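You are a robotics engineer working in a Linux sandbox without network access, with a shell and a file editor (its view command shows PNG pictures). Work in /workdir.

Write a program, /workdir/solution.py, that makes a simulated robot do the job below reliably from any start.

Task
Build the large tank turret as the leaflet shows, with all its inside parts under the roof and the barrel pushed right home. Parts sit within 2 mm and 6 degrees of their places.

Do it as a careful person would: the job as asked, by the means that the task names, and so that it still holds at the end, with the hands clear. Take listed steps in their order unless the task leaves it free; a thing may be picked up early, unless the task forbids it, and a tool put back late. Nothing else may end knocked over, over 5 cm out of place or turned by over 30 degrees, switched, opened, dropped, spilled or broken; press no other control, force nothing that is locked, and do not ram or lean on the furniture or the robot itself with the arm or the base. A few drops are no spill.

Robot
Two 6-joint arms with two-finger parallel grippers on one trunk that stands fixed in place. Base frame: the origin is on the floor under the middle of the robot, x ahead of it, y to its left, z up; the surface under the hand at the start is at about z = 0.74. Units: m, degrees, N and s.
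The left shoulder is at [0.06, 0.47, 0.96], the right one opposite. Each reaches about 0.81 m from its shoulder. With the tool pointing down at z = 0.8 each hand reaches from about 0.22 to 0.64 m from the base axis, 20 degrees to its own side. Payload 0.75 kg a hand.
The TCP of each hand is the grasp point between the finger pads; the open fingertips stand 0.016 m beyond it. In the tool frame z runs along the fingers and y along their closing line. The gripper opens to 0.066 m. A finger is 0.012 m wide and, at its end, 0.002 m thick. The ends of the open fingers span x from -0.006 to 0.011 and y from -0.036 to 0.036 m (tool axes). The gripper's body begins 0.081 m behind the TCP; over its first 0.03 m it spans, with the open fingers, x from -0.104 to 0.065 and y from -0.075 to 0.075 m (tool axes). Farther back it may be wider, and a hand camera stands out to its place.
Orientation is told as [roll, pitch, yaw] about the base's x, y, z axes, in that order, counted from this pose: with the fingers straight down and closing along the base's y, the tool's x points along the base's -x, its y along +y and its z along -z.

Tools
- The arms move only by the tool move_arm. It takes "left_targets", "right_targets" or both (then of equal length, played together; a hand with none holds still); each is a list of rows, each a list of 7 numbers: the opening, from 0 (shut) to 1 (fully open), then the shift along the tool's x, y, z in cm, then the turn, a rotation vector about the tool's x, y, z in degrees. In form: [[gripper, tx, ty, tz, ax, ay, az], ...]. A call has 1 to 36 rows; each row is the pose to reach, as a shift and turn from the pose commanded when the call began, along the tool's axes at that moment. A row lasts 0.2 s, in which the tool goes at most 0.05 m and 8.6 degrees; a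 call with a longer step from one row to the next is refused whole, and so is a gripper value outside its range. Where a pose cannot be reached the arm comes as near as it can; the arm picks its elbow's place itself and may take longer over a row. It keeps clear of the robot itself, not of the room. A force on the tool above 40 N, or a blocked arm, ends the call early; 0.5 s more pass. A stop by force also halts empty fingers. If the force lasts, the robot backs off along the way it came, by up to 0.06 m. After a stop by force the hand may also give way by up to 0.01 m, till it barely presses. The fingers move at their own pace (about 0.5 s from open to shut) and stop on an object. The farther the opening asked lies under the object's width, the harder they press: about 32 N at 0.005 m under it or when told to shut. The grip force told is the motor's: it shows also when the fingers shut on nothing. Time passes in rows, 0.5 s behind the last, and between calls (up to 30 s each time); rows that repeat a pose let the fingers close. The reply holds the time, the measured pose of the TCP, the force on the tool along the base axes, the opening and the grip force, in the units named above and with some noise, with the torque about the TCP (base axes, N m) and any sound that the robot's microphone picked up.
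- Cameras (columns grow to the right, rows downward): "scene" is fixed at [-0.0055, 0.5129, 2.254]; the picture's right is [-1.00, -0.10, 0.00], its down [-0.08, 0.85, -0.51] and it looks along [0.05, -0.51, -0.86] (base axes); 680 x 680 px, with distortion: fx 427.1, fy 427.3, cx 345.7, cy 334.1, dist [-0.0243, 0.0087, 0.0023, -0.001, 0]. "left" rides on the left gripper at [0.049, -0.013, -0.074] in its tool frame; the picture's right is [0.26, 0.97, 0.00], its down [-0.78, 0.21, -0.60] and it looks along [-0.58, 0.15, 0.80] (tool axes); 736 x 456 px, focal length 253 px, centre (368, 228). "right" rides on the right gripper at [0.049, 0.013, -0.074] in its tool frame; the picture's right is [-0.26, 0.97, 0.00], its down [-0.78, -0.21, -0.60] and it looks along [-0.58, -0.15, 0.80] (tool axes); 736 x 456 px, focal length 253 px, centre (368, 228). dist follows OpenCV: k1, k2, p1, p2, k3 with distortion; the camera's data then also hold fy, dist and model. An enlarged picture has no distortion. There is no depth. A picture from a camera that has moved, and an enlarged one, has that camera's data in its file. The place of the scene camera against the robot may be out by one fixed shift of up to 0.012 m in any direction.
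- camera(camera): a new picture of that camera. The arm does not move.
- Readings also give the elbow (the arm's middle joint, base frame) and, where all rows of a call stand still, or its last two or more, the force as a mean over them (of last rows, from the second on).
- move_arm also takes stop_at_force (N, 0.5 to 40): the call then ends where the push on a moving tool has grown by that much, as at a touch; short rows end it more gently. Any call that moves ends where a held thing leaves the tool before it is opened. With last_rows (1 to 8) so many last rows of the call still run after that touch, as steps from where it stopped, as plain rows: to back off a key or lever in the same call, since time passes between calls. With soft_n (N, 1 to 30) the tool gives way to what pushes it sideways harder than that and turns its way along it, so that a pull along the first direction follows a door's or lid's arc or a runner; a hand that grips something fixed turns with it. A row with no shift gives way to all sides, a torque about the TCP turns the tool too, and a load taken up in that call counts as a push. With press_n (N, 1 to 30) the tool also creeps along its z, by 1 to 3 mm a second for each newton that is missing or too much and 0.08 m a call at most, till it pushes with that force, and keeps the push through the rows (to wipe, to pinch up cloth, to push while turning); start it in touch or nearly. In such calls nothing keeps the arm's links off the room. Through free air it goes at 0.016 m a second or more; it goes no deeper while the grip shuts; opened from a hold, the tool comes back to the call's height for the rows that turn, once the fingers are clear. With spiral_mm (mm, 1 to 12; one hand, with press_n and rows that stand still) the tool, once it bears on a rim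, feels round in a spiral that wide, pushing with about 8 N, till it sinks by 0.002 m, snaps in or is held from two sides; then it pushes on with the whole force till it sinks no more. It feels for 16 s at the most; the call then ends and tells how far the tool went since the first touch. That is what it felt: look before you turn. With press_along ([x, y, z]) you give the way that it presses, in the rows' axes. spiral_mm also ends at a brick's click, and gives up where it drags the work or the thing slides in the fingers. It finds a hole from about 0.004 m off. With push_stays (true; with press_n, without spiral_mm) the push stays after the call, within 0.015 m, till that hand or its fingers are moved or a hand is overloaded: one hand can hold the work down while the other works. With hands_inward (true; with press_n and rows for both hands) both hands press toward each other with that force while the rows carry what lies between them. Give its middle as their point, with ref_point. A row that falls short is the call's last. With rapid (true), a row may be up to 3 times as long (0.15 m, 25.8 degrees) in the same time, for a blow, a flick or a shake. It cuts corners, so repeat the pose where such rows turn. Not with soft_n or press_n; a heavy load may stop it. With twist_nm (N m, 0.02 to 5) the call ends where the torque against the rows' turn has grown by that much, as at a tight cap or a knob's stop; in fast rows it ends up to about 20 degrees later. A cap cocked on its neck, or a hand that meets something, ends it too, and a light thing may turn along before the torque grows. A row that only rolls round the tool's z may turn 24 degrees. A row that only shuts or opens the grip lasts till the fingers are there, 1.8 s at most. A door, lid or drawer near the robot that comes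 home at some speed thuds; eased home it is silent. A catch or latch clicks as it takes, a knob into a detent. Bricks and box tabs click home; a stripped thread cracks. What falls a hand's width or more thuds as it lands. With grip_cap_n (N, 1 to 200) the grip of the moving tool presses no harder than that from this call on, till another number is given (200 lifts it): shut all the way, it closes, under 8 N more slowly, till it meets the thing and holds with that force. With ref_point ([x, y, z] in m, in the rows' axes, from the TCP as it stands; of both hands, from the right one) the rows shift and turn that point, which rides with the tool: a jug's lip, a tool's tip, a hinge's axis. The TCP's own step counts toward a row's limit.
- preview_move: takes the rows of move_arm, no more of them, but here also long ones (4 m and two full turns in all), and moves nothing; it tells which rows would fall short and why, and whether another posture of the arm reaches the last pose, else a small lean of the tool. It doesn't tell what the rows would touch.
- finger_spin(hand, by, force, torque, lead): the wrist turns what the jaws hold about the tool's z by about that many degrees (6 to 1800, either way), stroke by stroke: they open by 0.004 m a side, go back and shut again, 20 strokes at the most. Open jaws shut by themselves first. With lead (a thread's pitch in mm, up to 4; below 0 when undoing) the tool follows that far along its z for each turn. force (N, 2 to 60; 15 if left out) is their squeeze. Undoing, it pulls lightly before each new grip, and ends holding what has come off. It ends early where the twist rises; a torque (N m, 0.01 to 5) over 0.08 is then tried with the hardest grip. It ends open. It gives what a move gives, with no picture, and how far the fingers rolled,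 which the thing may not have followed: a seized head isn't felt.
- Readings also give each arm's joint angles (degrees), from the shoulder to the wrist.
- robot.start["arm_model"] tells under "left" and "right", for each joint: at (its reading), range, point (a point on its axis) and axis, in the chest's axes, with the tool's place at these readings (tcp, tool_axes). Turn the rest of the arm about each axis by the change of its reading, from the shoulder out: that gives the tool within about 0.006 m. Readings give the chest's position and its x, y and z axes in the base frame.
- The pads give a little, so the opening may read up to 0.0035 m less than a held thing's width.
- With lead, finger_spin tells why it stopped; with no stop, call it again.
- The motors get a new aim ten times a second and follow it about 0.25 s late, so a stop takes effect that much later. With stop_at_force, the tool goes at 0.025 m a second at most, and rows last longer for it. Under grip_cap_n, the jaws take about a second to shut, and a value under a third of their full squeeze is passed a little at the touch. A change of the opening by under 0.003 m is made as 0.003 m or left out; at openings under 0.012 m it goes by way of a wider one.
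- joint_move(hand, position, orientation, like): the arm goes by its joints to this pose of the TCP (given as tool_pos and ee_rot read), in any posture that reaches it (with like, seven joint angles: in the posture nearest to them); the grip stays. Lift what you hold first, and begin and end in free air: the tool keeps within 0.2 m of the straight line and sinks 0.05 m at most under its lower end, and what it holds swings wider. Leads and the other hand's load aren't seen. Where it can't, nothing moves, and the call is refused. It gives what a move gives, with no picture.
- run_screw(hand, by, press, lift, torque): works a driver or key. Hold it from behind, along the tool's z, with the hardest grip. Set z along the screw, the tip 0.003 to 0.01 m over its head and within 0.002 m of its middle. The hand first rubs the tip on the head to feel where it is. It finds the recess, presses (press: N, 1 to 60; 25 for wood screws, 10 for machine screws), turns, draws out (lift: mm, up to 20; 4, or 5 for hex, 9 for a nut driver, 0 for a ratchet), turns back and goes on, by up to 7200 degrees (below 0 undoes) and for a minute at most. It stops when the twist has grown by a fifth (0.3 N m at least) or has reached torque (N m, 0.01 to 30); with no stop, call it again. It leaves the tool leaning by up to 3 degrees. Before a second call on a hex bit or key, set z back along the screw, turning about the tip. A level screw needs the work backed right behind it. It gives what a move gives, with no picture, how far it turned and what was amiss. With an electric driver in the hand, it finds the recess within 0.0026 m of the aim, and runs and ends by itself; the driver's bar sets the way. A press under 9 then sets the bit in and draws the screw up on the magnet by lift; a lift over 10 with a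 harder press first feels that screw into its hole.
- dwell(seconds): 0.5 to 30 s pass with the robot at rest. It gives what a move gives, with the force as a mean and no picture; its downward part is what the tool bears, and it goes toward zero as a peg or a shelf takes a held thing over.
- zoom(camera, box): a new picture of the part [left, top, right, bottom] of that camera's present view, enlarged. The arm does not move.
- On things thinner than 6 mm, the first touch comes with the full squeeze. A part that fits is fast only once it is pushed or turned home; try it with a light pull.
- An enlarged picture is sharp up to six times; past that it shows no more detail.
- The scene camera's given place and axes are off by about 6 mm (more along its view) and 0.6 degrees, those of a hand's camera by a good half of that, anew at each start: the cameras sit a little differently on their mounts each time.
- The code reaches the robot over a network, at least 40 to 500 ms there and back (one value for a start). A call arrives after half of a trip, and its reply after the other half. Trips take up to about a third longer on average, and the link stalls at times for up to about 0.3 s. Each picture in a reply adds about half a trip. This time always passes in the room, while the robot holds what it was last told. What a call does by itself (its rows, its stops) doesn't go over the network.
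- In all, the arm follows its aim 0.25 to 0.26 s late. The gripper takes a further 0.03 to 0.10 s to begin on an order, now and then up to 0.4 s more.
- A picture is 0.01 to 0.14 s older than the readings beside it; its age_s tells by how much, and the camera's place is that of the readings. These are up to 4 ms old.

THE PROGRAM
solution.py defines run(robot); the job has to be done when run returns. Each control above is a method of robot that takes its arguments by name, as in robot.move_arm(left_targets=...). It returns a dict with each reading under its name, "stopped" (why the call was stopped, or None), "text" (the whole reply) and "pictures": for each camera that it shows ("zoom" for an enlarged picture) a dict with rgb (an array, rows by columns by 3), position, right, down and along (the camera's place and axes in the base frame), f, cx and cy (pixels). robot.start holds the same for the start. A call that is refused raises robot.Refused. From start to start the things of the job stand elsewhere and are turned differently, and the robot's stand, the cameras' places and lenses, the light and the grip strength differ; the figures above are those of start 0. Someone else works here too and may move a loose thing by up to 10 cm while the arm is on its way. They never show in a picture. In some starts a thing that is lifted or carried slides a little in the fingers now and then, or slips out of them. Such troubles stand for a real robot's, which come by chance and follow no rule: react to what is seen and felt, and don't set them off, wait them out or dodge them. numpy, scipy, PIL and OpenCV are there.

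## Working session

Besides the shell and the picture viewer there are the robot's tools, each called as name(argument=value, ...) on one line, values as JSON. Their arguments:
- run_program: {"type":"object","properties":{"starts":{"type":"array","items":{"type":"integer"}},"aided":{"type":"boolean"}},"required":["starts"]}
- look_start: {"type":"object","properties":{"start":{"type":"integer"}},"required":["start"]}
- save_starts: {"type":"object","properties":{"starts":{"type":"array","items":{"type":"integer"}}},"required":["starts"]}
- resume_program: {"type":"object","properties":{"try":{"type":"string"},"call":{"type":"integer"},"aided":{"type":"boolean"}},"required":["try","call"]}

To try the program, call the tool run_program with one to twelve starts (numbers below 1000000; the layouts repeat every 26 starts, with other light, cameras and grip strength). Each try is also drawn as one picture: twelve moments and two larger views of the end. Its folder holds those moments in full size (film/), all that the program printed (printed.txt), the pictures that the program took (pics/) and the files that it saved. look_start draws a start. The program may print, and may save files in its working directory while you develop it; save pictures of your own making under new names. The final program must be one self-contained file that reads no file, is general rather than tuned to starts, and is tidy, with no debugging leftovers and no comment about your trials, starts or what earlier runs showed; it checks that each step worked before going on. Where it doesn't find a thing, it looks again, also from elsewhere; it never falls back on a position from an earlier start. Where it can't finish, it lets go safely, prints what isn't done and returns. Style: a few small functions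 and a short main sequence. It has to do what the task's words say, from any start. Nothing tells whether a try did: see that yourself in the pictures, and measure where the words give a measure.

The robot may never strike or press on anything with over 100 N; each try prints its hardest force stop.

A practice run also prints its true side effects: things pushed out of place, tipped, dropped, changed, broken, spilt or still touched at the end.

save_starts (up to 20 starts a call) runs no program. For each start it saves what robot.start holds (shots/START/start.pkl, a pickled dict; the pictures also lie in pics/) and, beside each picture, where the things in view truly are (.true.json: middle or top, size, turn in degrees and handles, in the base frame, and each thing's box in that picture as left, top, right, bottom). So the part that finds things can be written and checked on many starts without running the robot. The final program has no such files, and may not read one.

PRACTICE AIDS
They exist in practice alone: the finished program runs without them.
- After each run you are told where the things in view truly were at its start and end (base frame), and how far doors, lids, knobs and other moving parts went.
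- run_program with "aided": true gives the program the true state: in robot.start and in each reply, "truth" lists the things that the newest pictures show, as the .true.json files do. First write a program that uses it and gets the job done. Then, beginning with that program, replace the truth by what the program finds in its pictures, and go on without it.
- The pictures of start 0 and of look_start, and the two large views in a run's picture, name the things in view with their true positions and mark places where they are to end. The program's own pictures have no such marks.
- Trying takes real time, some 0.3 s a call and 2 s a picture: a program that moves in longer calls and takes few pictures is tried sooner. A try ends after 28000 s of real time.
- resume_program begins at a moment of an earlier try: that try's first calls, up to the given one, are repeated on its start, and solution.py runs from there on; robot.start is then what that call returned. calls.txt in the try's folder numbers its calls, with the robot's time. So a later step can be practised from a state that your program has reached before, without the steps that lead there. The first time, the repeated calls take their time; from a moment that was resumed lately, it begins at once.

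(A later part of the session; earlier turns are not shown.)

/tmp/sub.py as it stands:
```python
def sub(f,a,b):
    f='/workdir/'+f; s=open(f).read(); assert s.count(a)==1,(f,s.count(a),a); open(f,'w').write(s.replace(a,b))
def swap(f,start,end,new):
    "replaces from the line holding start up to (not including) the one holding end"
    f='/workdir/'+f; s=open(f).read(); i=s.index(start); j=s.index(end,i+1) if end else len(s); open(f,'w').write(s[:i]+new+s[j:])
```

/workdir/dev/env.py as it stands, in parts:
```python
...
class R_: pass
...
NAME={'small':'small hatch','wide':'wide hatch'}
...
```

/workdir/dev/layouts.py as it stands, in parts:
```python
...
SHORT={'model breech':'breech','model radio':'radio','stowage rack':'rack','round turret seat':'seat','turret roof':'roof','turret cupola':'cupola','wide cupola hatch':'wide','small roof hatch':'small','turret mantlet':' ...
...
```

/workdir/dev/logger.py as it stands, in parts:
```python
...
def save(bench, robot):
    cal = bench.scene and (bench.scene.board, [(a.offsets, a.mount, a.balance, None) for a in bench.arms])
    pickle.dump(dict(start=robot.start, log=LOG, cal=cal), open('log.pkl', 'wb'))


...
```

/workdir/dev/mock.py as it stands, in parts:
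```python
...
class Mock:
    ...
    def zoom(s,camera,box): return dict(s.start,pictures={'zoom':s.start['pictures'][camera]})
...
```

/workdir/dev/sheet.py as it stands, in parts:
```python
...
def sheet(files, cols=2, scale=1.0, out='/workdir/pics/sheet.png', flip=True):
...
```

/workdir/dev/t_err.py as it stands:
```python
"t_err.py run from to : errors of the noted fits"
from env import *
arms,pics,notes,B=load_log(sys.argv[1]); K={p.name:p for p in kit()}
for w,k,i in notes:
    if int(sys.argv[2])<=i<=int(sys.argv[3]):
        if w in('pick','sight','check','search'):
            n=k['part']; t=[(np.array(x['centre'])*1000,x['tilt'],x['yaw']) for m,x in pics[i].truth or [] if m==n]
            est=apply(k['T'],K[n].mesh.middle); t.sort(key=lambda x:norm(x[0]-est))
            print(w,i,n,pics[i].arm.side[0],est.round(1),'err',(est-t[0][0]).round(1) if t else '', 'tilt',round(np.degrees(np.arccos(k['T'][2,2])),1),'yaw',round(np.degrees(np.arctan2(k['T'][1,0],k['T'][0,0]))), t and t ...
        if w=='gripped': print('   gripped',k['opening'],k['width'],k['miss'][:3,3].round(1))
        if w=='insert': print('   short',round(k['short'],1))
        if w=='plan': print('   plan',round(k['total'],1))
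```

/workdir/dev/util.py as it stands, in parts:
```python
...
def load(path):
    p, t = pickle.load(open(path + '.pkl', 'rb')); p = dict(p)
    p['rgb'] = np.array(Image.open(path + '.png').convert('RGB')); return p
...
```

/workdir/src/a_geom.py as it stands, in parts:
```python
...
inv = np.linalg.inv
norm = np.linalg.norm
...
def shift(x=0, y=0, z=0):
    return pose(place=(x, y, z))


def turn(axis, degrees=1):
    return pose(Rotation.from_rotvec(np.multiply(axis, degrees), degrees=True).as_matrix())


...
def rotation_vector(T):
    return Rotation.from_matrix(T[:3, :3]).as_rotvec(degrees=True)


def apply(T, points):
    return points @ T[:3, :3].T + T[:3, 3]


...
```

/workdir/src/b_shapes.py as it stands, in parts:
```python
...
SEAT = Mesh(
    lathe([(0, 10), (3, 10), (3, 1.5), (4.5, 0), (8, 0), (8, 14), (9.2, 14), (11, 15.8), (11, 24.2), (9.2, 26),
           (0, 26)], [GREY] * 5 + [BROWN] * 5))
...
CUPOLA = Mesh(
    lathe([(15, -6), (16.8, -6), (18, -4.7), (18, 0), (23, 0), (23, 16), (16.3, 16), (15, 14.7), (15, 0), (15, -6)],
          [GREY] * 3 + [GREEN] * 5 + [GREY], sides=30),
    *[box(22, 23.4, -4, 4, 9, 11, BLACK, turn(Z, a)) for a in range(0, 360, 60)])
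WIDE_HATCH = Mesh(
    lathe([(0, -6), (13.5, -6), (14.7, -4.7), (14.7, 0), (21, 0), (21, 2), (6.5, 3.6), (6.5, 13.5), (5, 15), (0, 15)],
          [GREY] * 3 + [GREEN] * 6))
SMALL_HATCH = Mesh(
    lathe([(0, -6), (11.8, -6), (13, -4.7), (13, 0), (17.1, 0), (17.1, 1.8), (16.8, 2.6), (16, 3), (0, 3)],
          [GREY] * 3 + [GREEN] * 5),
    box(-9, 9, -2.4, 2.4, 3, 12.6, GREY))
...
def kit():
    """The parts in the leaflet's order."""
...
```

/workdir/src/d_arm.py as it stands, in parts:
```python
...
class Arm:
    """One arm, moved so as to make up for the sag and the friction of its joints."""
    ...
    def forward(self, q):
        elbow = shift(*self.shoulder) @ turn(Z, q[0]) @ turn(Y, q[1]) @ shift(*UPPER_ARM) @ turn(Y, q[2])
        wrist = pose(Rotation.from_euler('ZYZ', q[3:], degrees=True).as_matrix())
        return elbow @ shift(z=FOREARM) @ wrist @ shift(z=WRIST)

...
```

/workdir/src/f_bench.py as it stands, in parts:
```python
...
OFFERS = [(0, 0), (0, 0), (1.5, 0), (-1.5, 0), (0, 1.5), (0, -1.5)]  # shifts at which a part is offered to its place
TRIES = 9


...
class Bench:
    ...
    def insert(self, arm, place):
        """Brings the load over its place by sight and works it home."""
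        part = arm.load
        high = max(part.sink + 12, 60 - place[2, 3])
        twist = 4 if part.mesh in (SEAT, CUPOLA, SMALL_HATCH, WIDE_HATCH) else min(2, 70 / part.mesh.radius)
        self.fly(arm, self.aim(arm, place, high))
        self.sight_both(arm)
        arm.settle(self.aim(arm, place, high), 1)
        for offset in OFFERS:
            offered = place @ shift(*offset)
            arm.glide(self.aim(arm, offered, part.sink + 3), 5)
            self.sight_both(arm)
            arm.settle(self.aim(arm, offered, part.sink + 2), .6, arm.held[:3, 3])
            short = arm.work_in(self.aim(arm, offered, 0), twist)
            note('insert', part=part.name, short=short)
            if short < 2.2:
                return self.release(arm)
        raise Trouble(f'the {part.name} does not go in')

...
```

run_program(starts=[40,41,46,50,51,52,53,54,55,56,57,58], aided=true)

```text
start 40: the program ran to its end; ended at 1236 s after 599 calls; force stops 0; side effects: none; picture: runs/037_start40/film.png
truly, at the start (base frame, m): model breech middle [0.44, 0.36, 0.766], turned 130.0 degrees; model radio middle [0.532, 0.207, 0.761], turned -149.0 degrees; stowage rack middle [0.432, 0.216, 0.763], turned 52.0 degrees; round turret seat middle [0.348, 0.378, 0.761], turned 48.0 degrees; round turret seat middle [0.434, -0.1, 0.761], turned -55.0 degrees; turret roof middle [0.575, 0.334, 0.76], turned -4.0 degrees; turret cupola middle [0.492, -0.224, 0.759], turned 28.0 degrees; wide cupola hatch middle [0.489, -0.336, 0.758], turned -73.0 degrees; small roof hatch middle [0.362, -0.285, 0.757], turned 140.0 degrees; turret mantlet middle [0.532, -0.111, 0.763], turned 177.0 degrees; model barrel middle [0.351, -0.107, 0.754], turned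 -65.0 degrees; large turret shell middle [0.54, 0.049, 0.773], turned -90.0 degrees; turret project board middle [0.485, 0.0, 0.752], turned -90.0 degrees
truly, at the end (base frame, m): turret roof middle [0.392, 0.205, 0.804], turned -110.0 degrees; turret cupola middle [0.418, 0.198, 0.81], turned 70.0 degrees; wide cupola hatch middle [0.417, 0.198, 0.825], turned -22.0 degrees; small roof hatch middle [0.364, 0.209, 0.808], turned -110.0 degrees; turret mantlet middle [0.354, 0.102, 0.775], turned -110.0 degrees; model barrel middle [0.317, -0.001, 0.769], turned -110.0 degrees; large turret shell middle [0.39, 0.201, 0.773], turned -110.0 degrees
[] 111

start 41: the program ran to its end; ended at 1366 s after 642 calls; force stops 0; side effects: none; picture: runs/037_start41/film.png
truly, at the start (base frame, m): model breech middle [0.444, 0.327, 0.766], turned 114.0 degrees; model radio middle [0.543, 0.166, 0.761], turned 156.0 degrees; stowage rack middle [0.447, 0.196, 0.763], turned 131.0 degrees; round turret seat middle [0.634, 0.144, 0.761], turned 42.0 degrees; round turret seat middle [0.591, -0.243, 0.761], turned 33.0 degrees; turret roof middle [0.666, 0.28, 0.76], turned 11.0 degrees; turret cupola middle [0.479, -0.326, 0.759], turned 81.0 degrees; wide cupola hatch middle [0.525, -0.424, 0.758], turned 154.0 degrees; small roof hatch middle [0.389, -0.419, 0.757], turned -76.0 degrees; turret mantlet middle [0.427, 0.04, 0.763], turned 121.0 degrees; model barrel middle [0.423, -0.213, 0.764], turned -90.0 degrees; turret project board middle [0.535, -0.05, 0.752], turned -90.0 degrees; large turret shell middle [0.59, -0.001, 0.773], turned -90.0 degrees
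truly, at the end (base frame, m): turret roof middle [0.445, 0.19, 0.804], turned -120.0 degrees; turret cupola middle [0.469, 0.179, 0.81], turned 120.0 degrees; wide cupola hatch middle [0.468, 0.179, 0.825], turned 138.0 degrees; small roof hatch middle [0.418, 0.199, 0.808], turned -117.0 degrees; turret mantlet middle [0.39, 0.095, 0.775], turned -120.0 degrees; model barrel middle [0.335, 0.0, 0.769], turned -120.0 degrees; large turret shell middle [0.443, 0.186, 0.773], turned -120.0 degrees
[] 116

start 46: the program ran to its end; ended at 1443 s after 638 calls; force stops 0; side effects: none; picture: runs/037_start46/film.png
truly, at the start (base frame, m): model breech middle [0.344, 0.175, 0.766], turned -3.0 degrees; model radio middle [0.321, 0.311, 0.758], turned 29.0 degrees; stowage rack middle [0.428, -0.025, 0.763], turned -123.0 degrees; round turret seat middle [0.414, 0.328, 0.761], turned -7.0 degrees; round turret seat middle [0.58, -0.159, 0.761], turned -95.0 degrees; turret roof middle [0.564, 0.295, 0.76], turned 65.0 degrees; turret cupola middle [0.455, -0.368, 0.759], turned -56.0 degrees; wide cupola hatch middle [0.539, -0.326, 0.758], turned 74.0 degrees; small roof hatch middle [0.327, -0.218, 0.754], turned -105.0 degrees; turret mantlet middle [0.446, -0.154, 0.763], turned -88.0 degrees; model barrel middle [0.373, -0.213, 0.764], turned -90.0 degrees; turret project board middle [0.485, -0.05, 0.752], turned -90.0 degrees; large turret shell middle [0.54, -0.001, 0.773], turned -90.0 degrees
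truly, at the end (base frame, m): turret roof middle [0.395, 0.215, 0.804], turned -110.0 degrees; turret cupola middle [0.421, 0.207, 0.81], turned 10.0 degrees; wide cupola hatch middle [0.421, 0.207, 0.825], turned 41.0 degrees; small roof hatch middle [0.367, 0.218, 0.808], turned 69.0 degrees; turret mantlet middle [0.357, 0.111, 0.775], turned -110.0 degrees; model barrel middle [0.32, 0.008, 0.769], turned -110.0 degrees; large turret shell middle [0.393, 0.21, 0.773], turned -110.0 degrees
[] 117

start 50: the program ran to its end; ended at 1516 s after 698 calls; force stops 0; side effects: none; picture: runs/037_start50/film.png
truly, at the start (base frame, m): model breech middle [0.312, 0.155, 0.758], turned 93.0 degrees; model radio middle [0.375, 0.161, 0.761], turned -19.0 degrees; stowage rack middle [0.425, 0.27, 0.763], turned -154.0 degrees; round turret seat middle [0.535, -0.087, 0.761], turned -109.0 degrees; round turret seat middle [0.418, 0.373, 0.761], turned -70.0 degrees; turret roof middle [0.552, 0.255, 0.76], turned 2.0 degrees; turret cupola middle [0.458, -0.418, 0.755], turned 178.0 degrees; wide cupola hatch middle [0.472, -0.283, 0.758], turned -178.0 degrees; small roof hatch middle [0.344, -0.384, 0.757], turned 126.0 degrees; turret mantlet middle [0.535, -0.218, 0.763], turned 170.0 degrees; model barrel middle [0.373, -0.163, 0.764], turned -90.0 degrees; turret project board middle [0.485, 0.0, 0.752], turned -90.0 degrees; large turret shell middle [0.54, 0.049, 0.773], turned -90.0 degrees
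truly, at the end (base frame, m): turret roof middle [0.385, 0.237, 0.804], turned -100.0 degrees; turret cupola middle [0.411, 0.235, 0.81], turned -105.0 degrees; wide cupola hatch middle [0.411, 0.235, 0.825], turned 111.0 degrees; small roof hatch middle [0.357, 0.236, 0.808], turned -100.0 degrees; turret mantlet middle [0.367, 0.129, 0.775], turned -100.0 degrees; model barrel middle [0.348, 0.021, 0.768], turned -100.0 degrees; large turret shell middle [0.384, 0.232, 0.773], turned -100.0 degrees
the radio is no longer where it was
[] 132

start 51: the program ran to its end; ended at 1428 s after 660 calls; force stops 0; side effects: none; picture: runs/037_start51/film.png
truly, at the start (base frame, m): model breech middle [0.278, 0.308, 0.766], turned 11.0 degrees; model radio middle [0.293, 0.094, 0.761], turned 4.0 degrees; stowage rack middle [0.506, -0.158, 0.763], turned -122.0 degrees; round turret seat middle [0.262, 0.228, 0.75], turned -89.0 degrees; round turret seat middle [0.364, 0.087, 0.761], turned 51.0 degrees; turret roof middle [0.47, 0.397, 0.76], turned -114.0 degrees; turret cupola middle [0.401, -0.32, 0.759], turned 123.0 degrees; wide cupola hatch middle [0.366, -0.209, 0.758], turned -179.0 degrees; turret mantlet middle [0.412, -0.122, 0.763], turned -176.0 degrees; model barrel middle [0.323, -0.113, 0.764], turned -90.0 degrees; turret project board middle [0.435, 0.05, 0.752], turned -90.0 degrees; large turret shell middle [0.49, 0.099, 0.773], turned -90.0 degrees; duster middle [0.531, -0.612, 0.756], its own corners [[0.473, -0.676, 0.741], [0.433, -0.604, 0.743], [0.617, -0.594, 0.741], [0.597, -0.681, 0.741]], 27% lying open; turret leaflet middle [0.752, 0.086, 0.873], turned -104.0 degrees
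truly, at the end (base frame, m): turret roof middle [0.367, 0.219, 0.804], turned -90.0 degrees; turret cupola middle [0.394, 0.221, 0.81], turned -150.0 degrees; wide cupola hatch middle [0.393, 0.221, 0.825], turned 42.0 degrees; small roof hatch middle [0.34, 0.213, 0.808], turned 91.0 degrees; turret mantlet middle [0.369, 0.109, 0.775], turned -90.0 degrees; model barrel middle [0.369, 0.0, 0.768], turned -90.0 degrees; large turret shell middle [0.368, 0.215, 0.773], turned -90.0 degrees; duster middle [0.531, -0.612, 0.756], its own corners [[0.473, -0.676, 0.741], [0.433, -0.604, 0.743], [0.617, -0.594, 0.741], [0.597, -0.681, 0.741]], 27% lying open; turret project board middle [0.435, 0.05, 0.752], turned -90.0 degrees
[] 117

start 52: the program ran to its end; ended at 1468 s after 677 calls; force stops 0; side effects: none; picture: runs/037_start52/film.png
truly, at the start (base frame, m): model breech middle [0.432, 0.294, 0.766], turned 38.0 degrees; model radio middle [0.469, 0.157, 0.761], turned -105.0 degrees; stowage rack middle [0.399, -0.046, 0.763], turned 83.0 degrees; round turret seat middle [0.443, 0.225, 0.761], turned -149.0 degrees; turret roof middle [0.642, 0.264, 0.76], turned -13.0 degrees; turret cupola middle [0.568, -0.307, 0.759], turned 61.0 degrees; wide cupola hatch middle [0.489, -0.314, 0.758], turned -170.0 degrees; small roof hatch middle [0.6, -0.226, 0.757], turned -170.0 degrees; turret mantlet middle [0.529, -0.148, 0.763], turned -112.0 degrees; model barrel middle [0.423, -0.213, 0.764], turned -90.0 degrees; turret project board middle [0.535, -0.05, 0.752], turned -90.0 degrees; large turret shell middle [0.59, -0.001, 0.773], turned -90.0 degrees; duster middle [0.631, -0.712, 0.756], its own corners [[0.573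, -0.776, 0.741], [0.533, -0.704, 0.743], [0.717, -0.694, 0.741], [0.697, -0.781, 0.741]], 27% lying open
truly, at the end (base frame, m): turret roof middle [0.441, 0.212, 0.804], turned -119.0 degrees; turret cupola middle [0.465, 0.2, 0.81], turned 118.0 degrees; wide cupola hatch middle [0.465, 0.2, 0.825], turned 171.0 degrees; small roof hatch middle [0.414, 0.22, 0.808], turned -119.0 degrees; turret mantlet middle [0.387, 0.116, 0.775], turned -119.0 degrees; model barrel middle [0.334, 0.02, 0.769], turned -119.0 degrees; large turret shell middle [0.438, 0.208, 0.773], turned -119.0 degrees
[] 113

start 53: the program ran to its end; ended at 1358 s after 601 calls; force stops 0; side effects: none; picture: runs/037_start53/film.png
truly, at the start (base frame, m): model breech middle [0.287, 0.314, 0.766], turned 128.0 degrees; model radio middle [0.372, 0.21, 0.761], turned 46.0 degrees; stowage rack middle [0.299, 0.017, 0.763], turned 178.0 degrees; round turret seat middle [0.378, 0.394, 0.761], turned 68.0 degrees; turret roof middle [0.522, 0.336, 0.76], turned -17.0 degrees; turret cupola middle [0.457, -0.25, 0.759], turned 149.0 degrees; wide cupola hatch middle [0.427, -0.394, 0.758], turned 14.0 degrees; small roof hatch middle [0.275, -0.351, 0.754], turned 9.0 degrees; model barrel middle [0.323, -0.163, 0.764], turned -90.0 degrees; large turret shell middle [0.49, 0.049, 0.773], turned -90.0 degrees; turret project board middle [0.435, 0.0, 0.752], turned -90.0 degrees; turret leaflet middle [0.704, -0.019, 0.873], turned -89.0 degrees
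truly, at the end (base frame, m): turret roof middle [0.395, 0.219, 0.804], turned -110.0 degrees; turret cupola middle [0.421, 0.212, 0.81], turned 130.0 degrees; wide cupola hatch middle [0.421, 0.211, 0.825], turned 14.0 degrees; small roof hatch middle [0.367, 0.223, 0.808], turned 69.0 degrees; turret mantlet middle [0.358, 0.116, 0.775], turned -110.0 degrees; model barrel middle [0.32, 0.013, 0.768], turned -110.0 degrees; large turret shell middle [0.394, 0.215, 0.773], turned -110.0 degrees; duster middle [0.531, -0.662, 0.756], its own corners [[0.473, -0.726, 0.741], [0.433, -0.654, 0.743], [0.617, -0.644, 0.741], [0.597, -0.731, 0.741]], 27% lying open
[] 124

start 54: the program ran to its end; ended at 1268 s after 601 calls; force stops 0; side effects: none; picture: runs/037_start54/film.png
truly, at the start (base frame, m): model breech middle [0.314, 0.316, 0.762], turned 142.0 degrees; model radio middle [0.436, 0.376, 0.761], turned -91.0 degrees; stowage rack middle [0.499, 0.256, 0.763], turned 156.0 degrees; round turret seat middle [0.386, 0.044, 0.761], turned -127.0 degrees; round turret seat middle [0.504, -0.14, 0.761], turned 89.0 degrees; turret roof middle [0.561, 0.389, 0.76], turned 17.0 degrees; turret cupola middle [0.53, -0.233, 0.759], turned 73.0 degrees; wide cupola hatch middle [0.46, -0.294, 0.758], turned 165.0 degrees; small roof hatch middle [0.382, -0.357, 0.755], turned 101.0 degrees; turret mantlet middle [0.556, -0.142, 0.763], turned -130.0 degrees; model barrel middle [0.339, -0.164, 0.754], turned 107.0 degrees; turret project board middle [0.485, 0.05, 0.752], turned -90.0 degrees; large turret shell middle [0.54, 0.099, 0.773], turned -90.0 degrees
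truly, at the end (base frame, m): turret roof middle [0.385, 0.207, 0.804], turned -111.0 degrees; turret cupola middle [0.411, 0.198, 0.81], turned 9.0 degrees; wide cupola hatch middle [0.411, 0.198, 0.825], turned 134.0 degrees; small roof hatch middle [0.357, 0.211, 0.808], turned -111.0 degrees; turret mantlet middle [0.346, 0.105, 0.775], turned -111.0 degrees; model barrel middle [0.306, 0.003, 0.769], turned -111.0 degrees; large turret shell middle [0.383, 0.203, 0.773], turned -111.0 degrees; duster middle [0.581, -0.612, 0.756], its own corners [[0.523, -0.676, 0.741], [0.483, -0.604, 0.743], [0.668, -0.593, 0.741], [0.647, -0.681, 0.741]], 27% lying open
[] 109

start 55: the program ran to its end; ended at 1300 s after 591 calls; force stops 0; side effects: none; picture: runs/037_start55/film.png
truly, at the start (base frame, m): model breech middle [0.441, 0.353, 0.766], turned -99.0 degrees; model radio middle [0.631, 0.194, 0.761], turned 58.0 degrees; stowage rack middle [0.327, 0.108, 0.761], turned -73.0 degrees; round turret seat middle [0.441, 0.091, 0.761], turned -50.0 degrees; round turret seat middle [0.435, 0.047, 0.761], turned -13.0 degrees; turret roof middle [0.566, 0.35, 0.76], turned -116.0 degrees; turret cupola middle [0.517, -0.288, 0.759], turned 120.0 degrees; wide cupola hatch middle [0.512, -0.358, 0.758], turned 96.0 degrees; small roof hatch middle [0.536, -0.172, 0.757], turned -116.0 degrees; turret mantlet middle [0.577, -0.111, 0.763], turned 11.0 degrees; model barrel middle [0.349, -0.062, 0.754], turned 72.0 degrees; turret project board middle [0.485, 0.0, 0.752], turned -90.0 degrees; large turret shell middle [0.54, 0.049, 0.773], turned -90.0 degrees
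truly, at the end (base frame, m): turret roof middle [0.39, 0.207, 0.804], turned -108.0 degrees; turret cupola middle [0.415, 0.201, 0.81], turned 73.0 degrees; wide cupola hatch middle [0.415, 0.201, 0.825], turned 52.0 degrees; small roof hatch middle [0.362, 0.21, 0.808], turned 72.0 degrees; turret mantlet middle [0.356, 0.102, 0.775], turned -108.0 degrees; model barrel middle [0.321, -0.002, 0.768], turned -108.0 degrees; large turret shell middle [0.388, 0.202, 0.773], turned -108.0 degrees
[] 119

start 56: the program ran to its end; ended at 1476 s after 680 calls; force stops 0; side effects: none; picture: runs/037_start56/film.png
truly, at the start (base frame, m): model breech middle [0.326, 0.286, 0.766], turned 61.0 degrees; model radio middle [0.276, 0.007, 0.753], turned -91.0 degrees; stowage rack middle [0.504, -0.178, 0.763], turned 132.0 degrees; round turret seat middle [0.292, -0.043, 0.761], turned -179.0 degrees; round turret seat middle [0.388, 0.101, 0.761], turned -139.0 degrees; turret roof middle [0.461, 0.241, 0.76], turned -88.0 degrees; turret cupola middle [0.49, -0.363, 0.759], turned 14.0 degrees; wide cupola hatch middle [0.368, -0.483, 0.75], turned -1.0 degrees; small roof hatch middle [0.286, -0.412, 0.757], turned -19.0 degrees; turret mantlet middle [0.369, -0.219, 0.763], turned 0.0 degrees; model barrel middle [0.323, -0.213, 0.764], turned -90.0 degrees; large turret shell middle [0.49, -0.001, 0.773], turned -90.0 degrees; turret project board middle [0.435, -0.05, 0.752], turned -90.0 degrees; turret leaflet middle [0.759, 0.071, 0.873], turned -101.0 degrees
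truly, at the end (base frame, m): turret roof middle [0.349, 0.146, 0.804], turned -78.0 degrees; turret cupola middle [0.376, 0.153, 0.81], turned 101.0 degrees; wide cupola hatch middle [0.375, 0.153, 0.825], turned -48.0 degrees; small roof hatch middle [0.323, 0.134, 0.808], turned 104.0 degrees; turret mantlet middle [0.372, 0.038, 0.775], turned -78.0 degrees; model barrel middle [0.394, -0.069, 0.768], turned -78.0 degrees; large turret shell middle [0.35, 0.141, 0.773], turned -78.0 degrees; turret project board middle [0.435, -0.05, 0.752], turned -90.0 degrees
[] 112

start 57: the program ran to its end; ended at 1434 s after 694 calls; force stops 0; side effects: none; picture: runs/037_start57/film.png
truly, at the start (base frame, m): model breech middle [0.352, 0.376, 0.766], turned -109.0 degrees; model radio middle [0.445, 0.271, 0.761], turned 24.0 degrees; stowage rack middle [0.304, 0.187, 0.753], turned 8.0 degrees; round turret seat middle [0.427, 0.499, 0.756], turned 106.0 degrees; round turret seat middle [0.387, 0.098, 0.761], turned 105.0 degrees; turret roof middle [0.554, 0.422, 0.76], turned -118.0 degrees; turret cupola middle [0.51, -0.317, 0.759], turned 172.0 degrees; wide cupola hatch middle [0.527, -0.213, 0.758], turned -158.0 degrees; small roof hatch middle [0.325, -0.229, 0.754], turned 31.0 degrees; turret mantlet middle [0.556, -0.052, 0.763], turned 121.0 degrees; model barrel middle [0.403, -0.143, 0.754], turned -171.0 degrees; turret project board middle [0.485, 0.05, 0.752], turned -90.0 degrees; large turret shell middle [0.54, 0.099, 0.773], turned -90.0 degrees
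truly, at the end (base frame, m): turret roof middle [0.421, 0.221, 0.804], turned -110.0 degrees; turret cupola middle [0.447, 0.215, 0.81], turned -169.0 degrees; wide cupola hatch middle [0.447, 0.215, 0.825], turned -89.0 degrees; small roof hatch middle [0.393, 0.225, 0.808], turned -109.0 degrees; turret mantlet middle [0.384, 0.118, 0.775], turned -110.0 degrees; model barrel middle [0.346, 0.015, 0.768], turned -110.0 degrees; large turret shell middle [0.42, 0.217, 0.773], turned -110.0 degrees; duster middle [0.581, -0.612, 0.756], its own corners [[0.523, -0.676, 0.741], [0.483, -0.604, 0.743], [0.667, -0.594, 0.741], [0.647, -0.681, 0.741]], 27% lying open
[] 120

start 58: the program ran to its end; ended at 1316 s after 584 calls; force stops 0; side effects: none; picture: runs/037_start58/film.png
truly, at the start (base frame, m): model breech middle [0.463, 0.39, 0.766], turned -153.0 degrees; model radio middle [0.436, 0.443, 0.761], turned 178.0 degrees; stowage rack middle [0.67, 0.255, 0.763], turned -68.0 degrees; round turret seat middle [0.369, 0.036, 0.75], turned -74.0 degrees; turret roof middle [0.624, 0.406, 0.76], turned 67.0 degrees; turret cupola middle [0.562, -0.205, 0.759], turned 86.0 degrees; wide cupola hatch middle [0.546, -0.343, 0.758], turned -151.0 degrees; small roof hatch middle [0.448, -0.32, 0.757], turned 149.0 degrees; turret mantlet middle [0.495, -0.041, 0.763], turned -25.0 degrees; model barrel middle [0.423, -0.113, 0.764], turned -90.0 degrees; turret project board middle [0.535, 0.05, 0.752], turned -90.0 degrees; large turret shell middle [0.59, 0.099, 0.773], turned -90.0 degrees
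truly, at the end (base frame, m): turret roof middle [0.456, 0.209, 0.804], turned -118.0 degrees; turret cupola middle [0.481, 0.198, 0.81], turned 62.0 degrees; wide cupola hatch middle [0.481, 0.198, 0.825], turned 157.0 degrees; small roof hatch middle [0.429, 0.217, 0.808], turned -117.0 degrees; turret mantlet middle [0.405, 0.112, 0.775], turned -118.0 degrees; model barrel middle [0.353, 0.016, 0.769], turned -118.0 degrees; large turret shell middle [0.454, 0.205, 0.773], turned -118.0 degrees
[] 109
```

```bash
cd /workdir/dev; python3 events.py ../runs/037_* | cut -c1-420 | grep -v "^  [a-z ]*@[0-9]*:\( P\)*w* I-\?[01]\.[0-9] *$"; python3 judge.py ../runs/037_*
```

```text
037_start40: site3 P(rack) P(shell) sight#30[5.7mm 2deg s0.30] sight#31[6.0mm 5deg s0.55]
  barrel@517: P 19/-0 15/-0 10/-0 7/-0 2/-0 -1/-0 -0/3 -0/7 -0/9 check#101[1.9mm 0deg s0.80]
037_start41: site5 P(rack) P(mantlet) P(shell)
  rack@126: P pick#35[5.0mm 1deg s0.56]w I-0.3 
  radio@159: P pick#40[4.4mm 1deg s0.71] I-0.3 
  breech@277: P pick#58[4.3mm 0deg s0.80]w I0.2 
  mantlet@312: P pick#63[5.1mm 1deg s0.82] sight#64[7.3mm 8deg s0.21] sight#65[2.5mm 20deg s0.39] sight#66[5.1mm 12deg s0.51] I-1.0  watch#67[3mm s0.50]
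  cupola@462: P sight#83[0.9mm 20deg s0.45] P I-0.2 
  barrel@571: P 18/-0 15/-0 11/-0 7/-0 3/-0 -1/-0 -1/3 -0/7 -0/10 check#104[1.7mm 0deg s0.45]
037_start46: site3 P(breech) P(shell) sight#30[4.3mm 2deg s0.32]
  barrel@558: P 18/0 14/0 10/0 6/0 -0/0 -1/0 -1/3 -1/6 -1/9 check#104[1.8mm 0deg s0.71]
037_start50: site9 P(rack) P(radio) pick#29[10.4mm 127deg s0.06] !!#29 the radio is no longer where it was!! site4 P(breech) P(shell) sight#49[5.6mm 3deg s0.32] sight#50[4.9mm 3deg s0.45]
  rack@171: P watch#53[4mm s0.53] I-0.3 
  cupola@508: P pick#101[1.4mm 7deg s0.41] sight#102[1.2mm 7deg s0.43] Pw I0.2 
  barrel@620: P 22/1 15/1 11/1 9/1 5/2 4/3 0/4 -1/6 -1/8 watch#123[4mm s0.39] check#123[1.8mm 0deg s0.80]
037_start51: site3 P(seat) P(seat) pick#29[5.3mm 0deg s0.46] sight#30[0.1mm 0deg s0.18] P(seat) P(shell) sight#36[7.7mm 2deg s0.38] sight#37[2.8mm 6deg s0.56]
  cupola@465: P sight#92[0.6mm 16deg s0.54] P I0.2 
  barrel@571: P sight#110[5.1mm 0deg s0.58] 21/-0 16/-0 13/-0 9/-0 7/-0 6/2 5/3 4/5 2/6 1/7 -1/8 -2/10 watch#113[10mm s0.38] check#113[2.3mm 0deg s0.54]
037_start52: site10 P(radio) P(seat) P(breech) P(shell) sight#36[5.5mm 5deg s0.46]
  rack@160: P sight#40[6.2mm 3deg s0.34]w I-0.5  check#42[1.6mm 0deg s0.31]
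  breech@309: Pwww I2.0 
  cupola@482: P sight#89[0.4mm 12deg s0.48] Pw I0.1 
  barrel@592: P sight#107[7.1mm 0deg s0.41] 18/-0 14/-0 11/-0 7/-0 2/-0 -1/-0 -1/2 -1/7 -1/10 -1/12
037_start53: site3 P(radio) P(shell) sight#30[5.8mm 5deg s0.39] sight#31[3.5mm 7deg s0.53]
  radio@129: Pw I-0.4  watch#41[3mm s0.58]
  cupola@414: P sight#83[0.8mm 20deg s0.58] Pw I0.9 
  barrel@518: P 20/-0 16/-0 14/-0 10/-0 7/-0 1/-0 -1/0 -1/4 -0/7 -1/10 check#104[2.2mm 0deg s0.66]
037_start54: site0 P(shell) sight#27[5.2mm 2deg s0.36] sight#28[5.8mm 5deg s0.58]
  cupola@400: P sight#80[0.8mm 13deg s0.48] P I-0.2 
  barrel@515: P 18/-0 14/-0 11/-0 7/-0 2/-0 1/0 1/4 0/7 1/9 check#101[1.6mm 0deg s0.59]
037_start55: search#24(rack>rack 0.29) site3 P(rack) P(shell) sight#31[7.1mm 5deg s0.50] sight#32[5.9mm 4deg s0.51]
  barrel@512: P 20/-0 15/-0 11/-0 7/-0 4/-0 3/1 2/5 1/6 -0/9 -1/10 -1/13 check#105[2.7mm 0deg s0.71]
037_start56: site10 P(seat) P(shell) sight#31[6.8mm 3deg s0.39]
  seat@196: Pw I-0.9  watch#49[3mm s0.43]
  cupola@432: P sight#83[0.6mm 15deg s0.38] P pick#85[2.5mm 7deg s0.50] sight#86[1.6mm 6deg s0.43] I0.2 
  barrel@546: P sight#101[4.1mm 0deg s0.44] 24/0 24/1 24/3 watch#104[4mm s0.39] 20/-0 16/-0 11/-0 7/-0 3/-0 -0/-0 -0/-0 -0/1 -0/1 watch#108[7mm s0.41] check#108[2.2mm 0deg s0.42]
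037_start57: site6 P(radio) P(seat) P(shell) sight#33[5.7mm 5deg s0.37] sight#34[2.9mm 7deg s0.49]
  seat@233: P P sight#55[6.4mm 0deg s0.30] sight#56[7.5mm 0deg s0.73]w I-0.8  watch#58[4mm s0.49]
  mantlet@348: P sight#70[4.1mm 2deg s0.37] Pw I-0.5 
  cupola@498: P P sight#97[0.1mm 0deg s0.22] I-0.2  check#98[1.0mm 0deg s0.27]
  barrel@619: P 19/1 14/1 12/1 8/1 5/1 0/1 1/5 0/8 0/11 check#113[2.8mm 0deg s0.70]
037_start58: site1 P(shell) sight#27[4.5mm 1deg s0.34] sight#28[5.9mm 6deg s0.54]
  seat@160: P sight#43[7.7mm 0deg s0.33] sight#44[6.8mm 0deg s0.79] I-0.6 
  cupola@398: P sight#80[0.9mm 16deg s0.43] Pw I0.1 
  barrel@509: P 18/-1 14/-1 10/-1 6/-1 1/-1 -1/-0 -1/3 -1/6 -1/10 -1/13 check#101[1.7mm 0deg s0.59]
037_start40 . . . . . . . . . . .
037_start41 . . . . . . . . . wide [1 -2 0] y-0 t0 .
037_start46 . . . . . . . . . . .
037_start50 . . . . . . . . cupol [0 -1 0] y-5 t0 . .
037_start51 . . . . . . . . . wide [1 -2 0] y-0 t0 .
037_start52 . . . . . . . . . . .
037_start53 . . . . . . . . . . .
037_start54 . . . . . . . . . . .
037_start55 . . . . . . . . . . .
037_start56 . . . . . . . . . . .
037_start57 . . . . . . . . . . .
037_start58 . . . . . . . . . . .
```

```bash
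cd /workdir/dev; cat > t_yaws.py <<'EOF'
from env import *
K=kit()
res={}
for f in sys.argv[1:]:
    L=pickle.load(open(f+'/log.pkl','rb')); last={}
    for w,k in L['log']:
        if w!='truth': continue
        T=[(NAME.get(SHORT.get(x['name']),SHORT.get(x['name'],x['name'])),x) for x in (k['things'] if isinstance(k,dict) else k) if 'centre' in x]
        s=[x for n,x in T if n=='shell']
        if not s: continue
        S=shift(*1000*np.array(s[0]['centre']))@turn(Z,s[0]['yaw'])@shift(-5.0,0,-25)
        for j,p in enumerate(K[1:]):
            c=[(apply(inv(S),1000*np.array(x['centre']))-apply(p.places[0],p.mesh.middle),x) for n,x in T if n==p.name]
            if c:
                d,x=min(c,key=lambda t:norm(t[0]))
                if norm(d)<8: last[j]=(d,(x['yaw']-s[0]['yaw']+180/p.turns)%(360/p.turns)-180/p.turns,x['tilt'])
    for j,v in last.items(): res.setdefault(j,[]).append(np.r_[v[0],v[1],v[2]])
for j,v in sorted(res.items()):
    v=np.array(v); print(K[j+1].name,len(v),'mean',v.mean(0).round(1),'max',np.abs(v-0).max(0).round(1), 'yaws' if K[j+1].turns in (2,6) and j>5 else '', v[:,3].astype(int) if K[j+1].turns in (2,6) and j>5 else '')
EOF
python3 t_yaws.py ../runs/03[4567]_*; python3 t_err.py ../runs/037_start50 100 107
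```

```text
rack 48 mean [ 0.6 -0.2  0.  -0.   0. ] max [1.5 1.3 0.  1.  0. ]  
radio 47 mean [ 0.1 -0.6 -0.7  0.   0. ] max [1.2 1.4 0.7 0.  0. ]  
seat 47 mean [ 0.2 -0.1  0.  -0.3  0. ] max [ 1.6  1.1  0.  10.   0. ]  
seat 47 mean [ 0.1  0.1  0.  -0.7  0. ] max [ 1.2  0.9  0.  10.   0. ]  
breech 47 mean [ 0.6 -0.1 -0.6 -0.   0. ] max [1.4 1.2 0.6 1.  0. ]  
mantlet 46 mean [-0.5  0.2  0.5  0.   1.9] max [1.4 1.4 0.5 0.  2. ]  
roof 46 mean [ 0.2 -0.1  0.1  0.   0. ] max [1.1 1.  0.1 1.  0. ]  
small hatch 45 mean [0.4 0.2 0.3 0.6 0. ] max [1.8 1.1 0.3 3.  0. ] yaws [ 0  0  1  1  0  1  1  3  0  1  0  3  0  0  0  2  1  1  0  1  0  1  1  1  1 -2  2  0  0 -2  0  2  1  0  3 -1  0  1  0 -1  0  0  2  1  1]
cupola 45 mean [ 0.5 -0.5  0.5 -0.4  0. ] max [1.8 2.2 0.5 7.  0. ] yaws [ 0  0  0 -7  2 -3 -1  0  0  0  2  0  0  0  1  0  0 -4 -2  0 -1 -2  1  0  0  1  1  0  0  1  0 -2  0  0  0  0 -5  0 -3  0  0  1 -1  1  0]
wide hatch 45 mean [ 0.7 -0.8 -0.1 -1.8  0. ] max [ 2.2  2.2  0.1 10.   0. ]  
barrel 44 mean [-0.4  0.  -5.8 -0.1 15.5] max [  1.3   2.5   6.5   1.  176. ]  
check 100 small hatch l [361.  227.2 808.2] err [ 9.  -1.8  0.2] tilt 2.0 yaw -101 (0, -101.0) 0.5 lean 8
   plan 7.0
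pick 101 cupola r [ 464.4 -420.   754.8] err [ 6.4 -2.  -0.2] tilt 20.0 yaw -3 (14, 178.0) 0.41 lean 21
   gripped 43.7 46 [ 0.4  0.7 -0.3]
sight 102 cupola r [ 463.8 -421.2  774.9] err [ 5.8 -2.2  0.9] tilt 13.9 yaw -3 (14, 178.0) 0.43 lean 28
sight 103 cupola r [373.6   4.4 768.9] err [ 7.6 -1.6  0.9] tilt 0.2 yaw 1 (1, -179.0) 0.66 lean 14
   plan 1.4
pick 104 cupola l [373.2   7.8 759.7] err [ 8.2 -2.2  0.7] tilt 0.1 yaw -1 (0, 180.0) 0.57 lean 0
   gripped 44.8 46 [-0.4 -1.2 -1. ]
sight 105 cupola l [372.3  10.7 776.7] err [ 8.3 -2.3 -0.3] tilt 0.4 yaw -1 (0, 180.0) 0.46 lean 0
sight 106 cupola l [416.3 226.2 828.7] err [ 9.3 -2.8 -0.3] tilt 0.4 yaw 79 (1, -101.0) 0.36 lean 0
sight 107 cupola l [417.5 224.3 820.5] err [ 8.5 -2.7  0.5] tilt 0.2 yaw 79 (0, -101.0) 0.28 lean 0
   short 0.2
```

```bash
cd /workdir/dev; cat > t_cupyaw.py <<'EOF'
from env import *
for f in sys.argv[1:]:
    L=pickle.load(open(f+'/log.pkl','rb')); r=R_(); r.start=L['start']; A=Arm(r,'left'); on=False; out=''; ys=[]
    for w,k in L['log']:
        if w=='part': on=k['part']=='cupola'
        if not on: continue
        if w=='truth':
            T={NAME.get(SHORT.get(x['name']),SHORT.get(x['name'],x['name'])):x for x in (k['things'] if isinstance(k,dict) else k) if 'centre' in x}
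            if 'shell' in T and 'cupola' in T and T['cupola']['centre'][2]>.8: out+=f" true{(T['cupola']['yaw']-T['shell']['yaw']+30)%60-30:.0f}"
        if w=='sent' and k['side']=='left': last=A.forward(k['joints'])
        if w=='sight': ref=last
        if w in('push','wiggle'): out+=f" {w[0]}{rotation_vector(last@inv(ref))[2]:.1f}"
    ys=[int(x[4:]) for x in out.split() if x.startswith('true')]
    if ys and max(map(abs,ys))>=2: print(f[-11:],out)
EOF
python3 t_cupyaw.py ../runs/03[4567]_*
```

```text
034_start17  p-0.0 true-1 true0 p2.5 p2.6 p2.7 p2.9 true2
034_start18  p-0.0 p-0.0 p-0.0 true1 true-1 p-0.1 p-0.2 p-0.2 p-0.3 true-2
034_start24  p0.0 true-2 true-2 p0.1 p-0.1 p0.4 p0.0 true-2
/034_start5  p0.0 p0.0 p0.0 p0.0 true-4 true1 p0.2 p0.5 w0.3 p0.6 true2
035_start32  p0.0 p0.0 p0.0 p0.0 true-2 true-1 p-0.4 p-0.2 true-1
036_start29  p0.0 p0.0 p0.0 true2 true0 p0.1 p0.1 p0.1 true0
036_start36  p-0.0 p-0.0 p-0.0 true-3 true2 p-0.4 p-0.0 p-0.1 true0
036_start42  p0.0 p0.0 p0.0 p0.0 true3 true1 p-0.4 p-0.0 true1
036_start44  p0.0 p0.0 true-7 true0 p-1.7 p-1.6 true-2
037_start51  p-0.0 p-0.0 p-0.0 p-0.0 true-4 true0 p0.2 p0.3 true0
037_start58  p-0.0 p-0.0 p-0.0 true0 true0 p-0.3 p-0.4 w-0.4 true-2
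```

```bash
cd /workdir/dev; cat > t_cupyaw.py <<'EOF'
from env import *
for f in sys.argv[1:]:
    L=pickle.load(open(f+'/log.pkl','rb')); r=R_(); r.start=L['start']; A=Arm(r,'left'); on=False; out=''; ys=[]; shell=None; part=None
    for w,k in L['log']:
        if w=='part': part=k['part']; out+=' |'*(part in('wide hatch','barrel'))
        if w=='truth':
            T={NAME.get(SHORT.get(x['name']),SHORT.get(x['name'],x['name'])):x for x in (k['things'] if isinstance(k,dict) else k) if 'centre' in x}
            shell=T.get('shell',shell)
            if part in('cupola','wide hatch','barrel') and 'cupola' in T and T['cupola']['centre'][2]>.8: out+=f" t{(T['cupola']['yaw']-shell['yaw']+30)%60-30:.0f}"
        if w=='sent' and k['side']=='left': last=A.forward(k['joints'])
        if w=='sight': ref=last
        if part in('cupola','wide hatch') and w in('push','wiggle') and ' t' in out: out+=f" {w[0]}{rotation_vector(last@inv(ref))[2]:.1f}"
    ys=[int(x[1:]) for x in out.split() if x.startswith('t')]
    if ys and abs(ys[-1])>=2: print(f[-11:],out)
EOF
python3 t_cupyaw.py ../runs/03[4567]_*
```

```text
034_start16  t0 t-1 p0.4 p0.3 p0.5 p0.2 t-1 | t-1 t-1 t-1 p-0.0 p-0.0 p-0.0 t-1 t-1 t-1 t-1 p0.4 p0.2 w-0.0 p0.4 p0.2 t-7 | t-7 t-7 t-7 t-7 t-7 t-7 t-7
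034_start17  t-1 t0 p2.5 p2.6 p2.7 p2.9 t2 | t2 t2 t2 p0.0 t2 t2 t2 t2 p-0.0 p-0.4 p-0.4 p-0.1 p-0.3 t2 | t2 t2 t2 t2 t2 t2 t2
034_start18  t1 t-1 p-0.1 p-0.2 p-0.2 p-0.3 t-2 | t-2 t-2 t-2 p-0.0 p-0.0 p-0.0 t-2 t-2 t-2 t-2 p-0.1 p0.0 w-0.3 t-4 | t-4 t-4 t-4 t-4 t-4 t-4 t-3
/034_start5  t-4 t1 p0.2 p0.5 w0.3 p0.6 t2 | t2 t2 t2 p-0.0 p-0.0 p-0.0 t2 t2 t2 t2 p-0.2 p0.3 t2 | t2 t2 t2 t2 t2 t2 t2
035_start34  t0 t0 p-0.1 p-0.1 p-0.0 t1 | t1 t1 t1 p-0.0 p-0.0 p-0.0 t1 t1 t1 t1 p-0.2 p0.1 w0.1 p0.0 w-0.1 p-0.1 w-0.2 t-4 | t-4 t-4 t-4 t-4 t-4 t-4 t-4
035_start35  t1 t0 p0.7 p0.7 p0.7 p0.7 t1 | t1 t1 t1 p-0.0 p-0.0 t1 t1 t1 t1 p0.1 p-0.2 w-0.1 p0.4 p0.2 t-2 | t-2 t-2 t-2 t-2 t-2 t-2 t-2
035_start47  t-1 t-1 p0.1 p0.1 w-0.1 t-1 | t-1 t-1 t-1 p-0.0 p-0.0 p-0.0 t-1 t-1 t-1 t-1 p-0.2 p-0.2 w-0.4 p-0.4 p-0.4 t-5 | t-5 t-5 t-5 t-5 t-5 t-5 t-5 t-5 t-5 t-5 t-4 t-4 t-4 t-4 t-3 t-3 t-3 t-3 t-2
036_start44  t-7 t0 p-1.7 p-1.6 t-2 | t-2 t-2 t-2 p-0.0 p-0.0 p-0.0 t-2 t-2 t-2 t-2 p-0.2 p-0.0 t-1 | t-1 t-1 t-1 t-1 t-1 t-1 t-2
037_start50  t0 t0 p0.2 p-0.1 w-0.1 t0 | t0 t0 t0 p0.0 p0.0 p0.0 t0 t0 t0 t0 p0.2 p0.2 w-0.1 t-6 | t-6 t-6 t-6 t-6 t-6 t-6 t-5
037_start52  t1 t0 p-0.1 p0.1 w-0.4 t0 | t0 t0 t0 p0.0 p0.0 p0.0 t0 t0 t0 t0 p0.0 w-0.5 p-0.1 p0.0 p-0.0 t-3 | t-3 t-3 t-3 t-3 t-3 t-3 t-3
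```

```bash
cd /workdir; python3 - <<'EOF'
import sys; sys.path.insert(0,'/tmp')
from sub import sub
f='src/f_bench.py'
sub(f,"""        twist = 4 if part.mesh in (SEAT, CUPOLA, SMALL_HATCH, WIDE_HATCH) else min(2, 70 / part.mesh.radius)
""","""        twist = TWISTS.get(part.mesh, min(2, 70 / part.mesh.radius))
""")
sub(f,"TRIES = 9\n","""TWISTS = {SEAT: 4, CUPOLA: 4, SMALL_HATCH: 4, WIDE_HATCH: .7}  # to ease a part in; the wide hatch drags the cupola round
TRIES = 9
""")
EOF
ls pics | head -50; ls runs/037_start50 runs/037_start50/film; cat start0/pics/000_scene.true.json 2>/dev/null | head -c 600
```

```text
layouts.png
plot.png
rect.png
sheet.png
sheet2.png
runs/037_start50:
calls.txt
film
film.png
log.pkl
pics
printed.txt
solution.py

runs/037_start50/film:
00_0s.png
01_38s.png
02_84s.png
03_185s.png
04_259s.png
05_362s.png
06_502s.png
07_697s.png
08_907s.png
09_1125s.png
10_1315s.png
11_1516s.png
```

View /workdir/runs/037_start56/film.png

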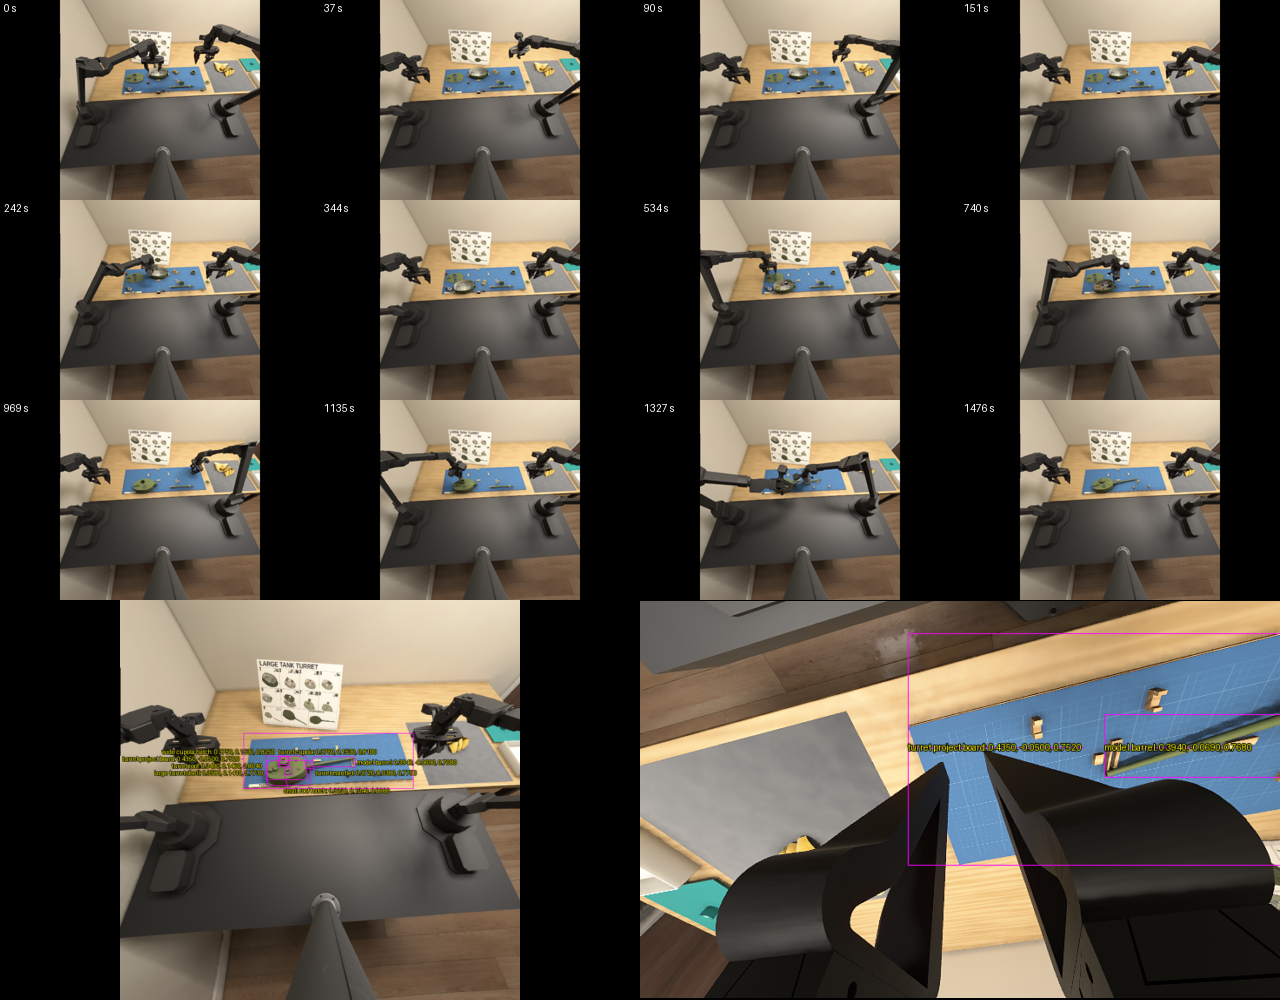

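```bash
cd /workdir; ls runs | head -30 | tr '\n' ' '; ls runs/003*/pics runs/004*/pics 2>/dev/null | grep png | tr '\n' ' ' | cut -c1-1500; grep -l -i "leaflet" runs/00*/solution.py | head; grep -n "zoom" runs/003*/solution.py | head
```

```text
003_start0 004_start0 005_start0 006_start10 007_start10 008_start10 009_start10 010_start10 011_start1 011_start2 011_start4 012_start1 013_start3 014_start3 015_start3 016_start1 016_start13 016_start19 016_start2 016_start22 016_start25 016_start5 016_start6 017_start0 017_start22 017_start5 017_start6 018_start2 019_start2 020_start2 000_left.png 000_right.png 000_scene.png 001_zoom.png 002_zoom.png 003_zoom.png 004_zoom.png 005_zoom.png 006_left.png 000_left.png 000_right.png 000_scene.png 003_zoom.png 004_zoom.png 006_zoom.png 008_left.png 009_zoom.png 010_zoom.png 011_zoom.png 012_zoom.png 014_zoom.png 015_zoom.png 
5:        r = robot.zoom(camera=cam, box=box)
6:        p = r['pictures']['zoom']
```

```bash
cd /workdir; python3 - <<'EOF'
from PIL import Image
import glob
fs=sorted(glob.glob('runs/003_start0/pics/*zoom.png'))+sorted(glob.glob('runs/004_start0/pics/*zoom.png'))
ims=[Image.open(f).convert('RGB') for f in fs]
S=Image.new('RGB',(5*280,3*200))
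for k,im in enumerate(ims): im.thumbnail((280,200)); S.paste(im,(k%5*280,k//5*200))
S.save('pics/sheet.png'); print(fs)
EOF
```

```text
['runs/003_start0/pics/001_zoom.png', 'runs/003_start0/pics/002_zoom.png', 'runs/003_start0/pics/003_zoom.png', 'runs/003_start0/pics/004_zoom.png', 'runs/003_start0/pics/005_zoom.png', 'runs/004_start0/pics/003_zoom.png', 'runs/004_start0/pics/004_zoom.png', 'runs/004_start0/pics/006_zoom.png', 'runs/004_start0/pics/009_zoom.png', 'runs/004_start0/pics/010_zoom.png', 'runs/004_start0/pics/011_zoom.png', 'runs/004_start0/pics/012_zoom.png', 'runs/004_start0/pics/014_zoom.png', 'runs/004_start0/pics/015_zoom.png']
```

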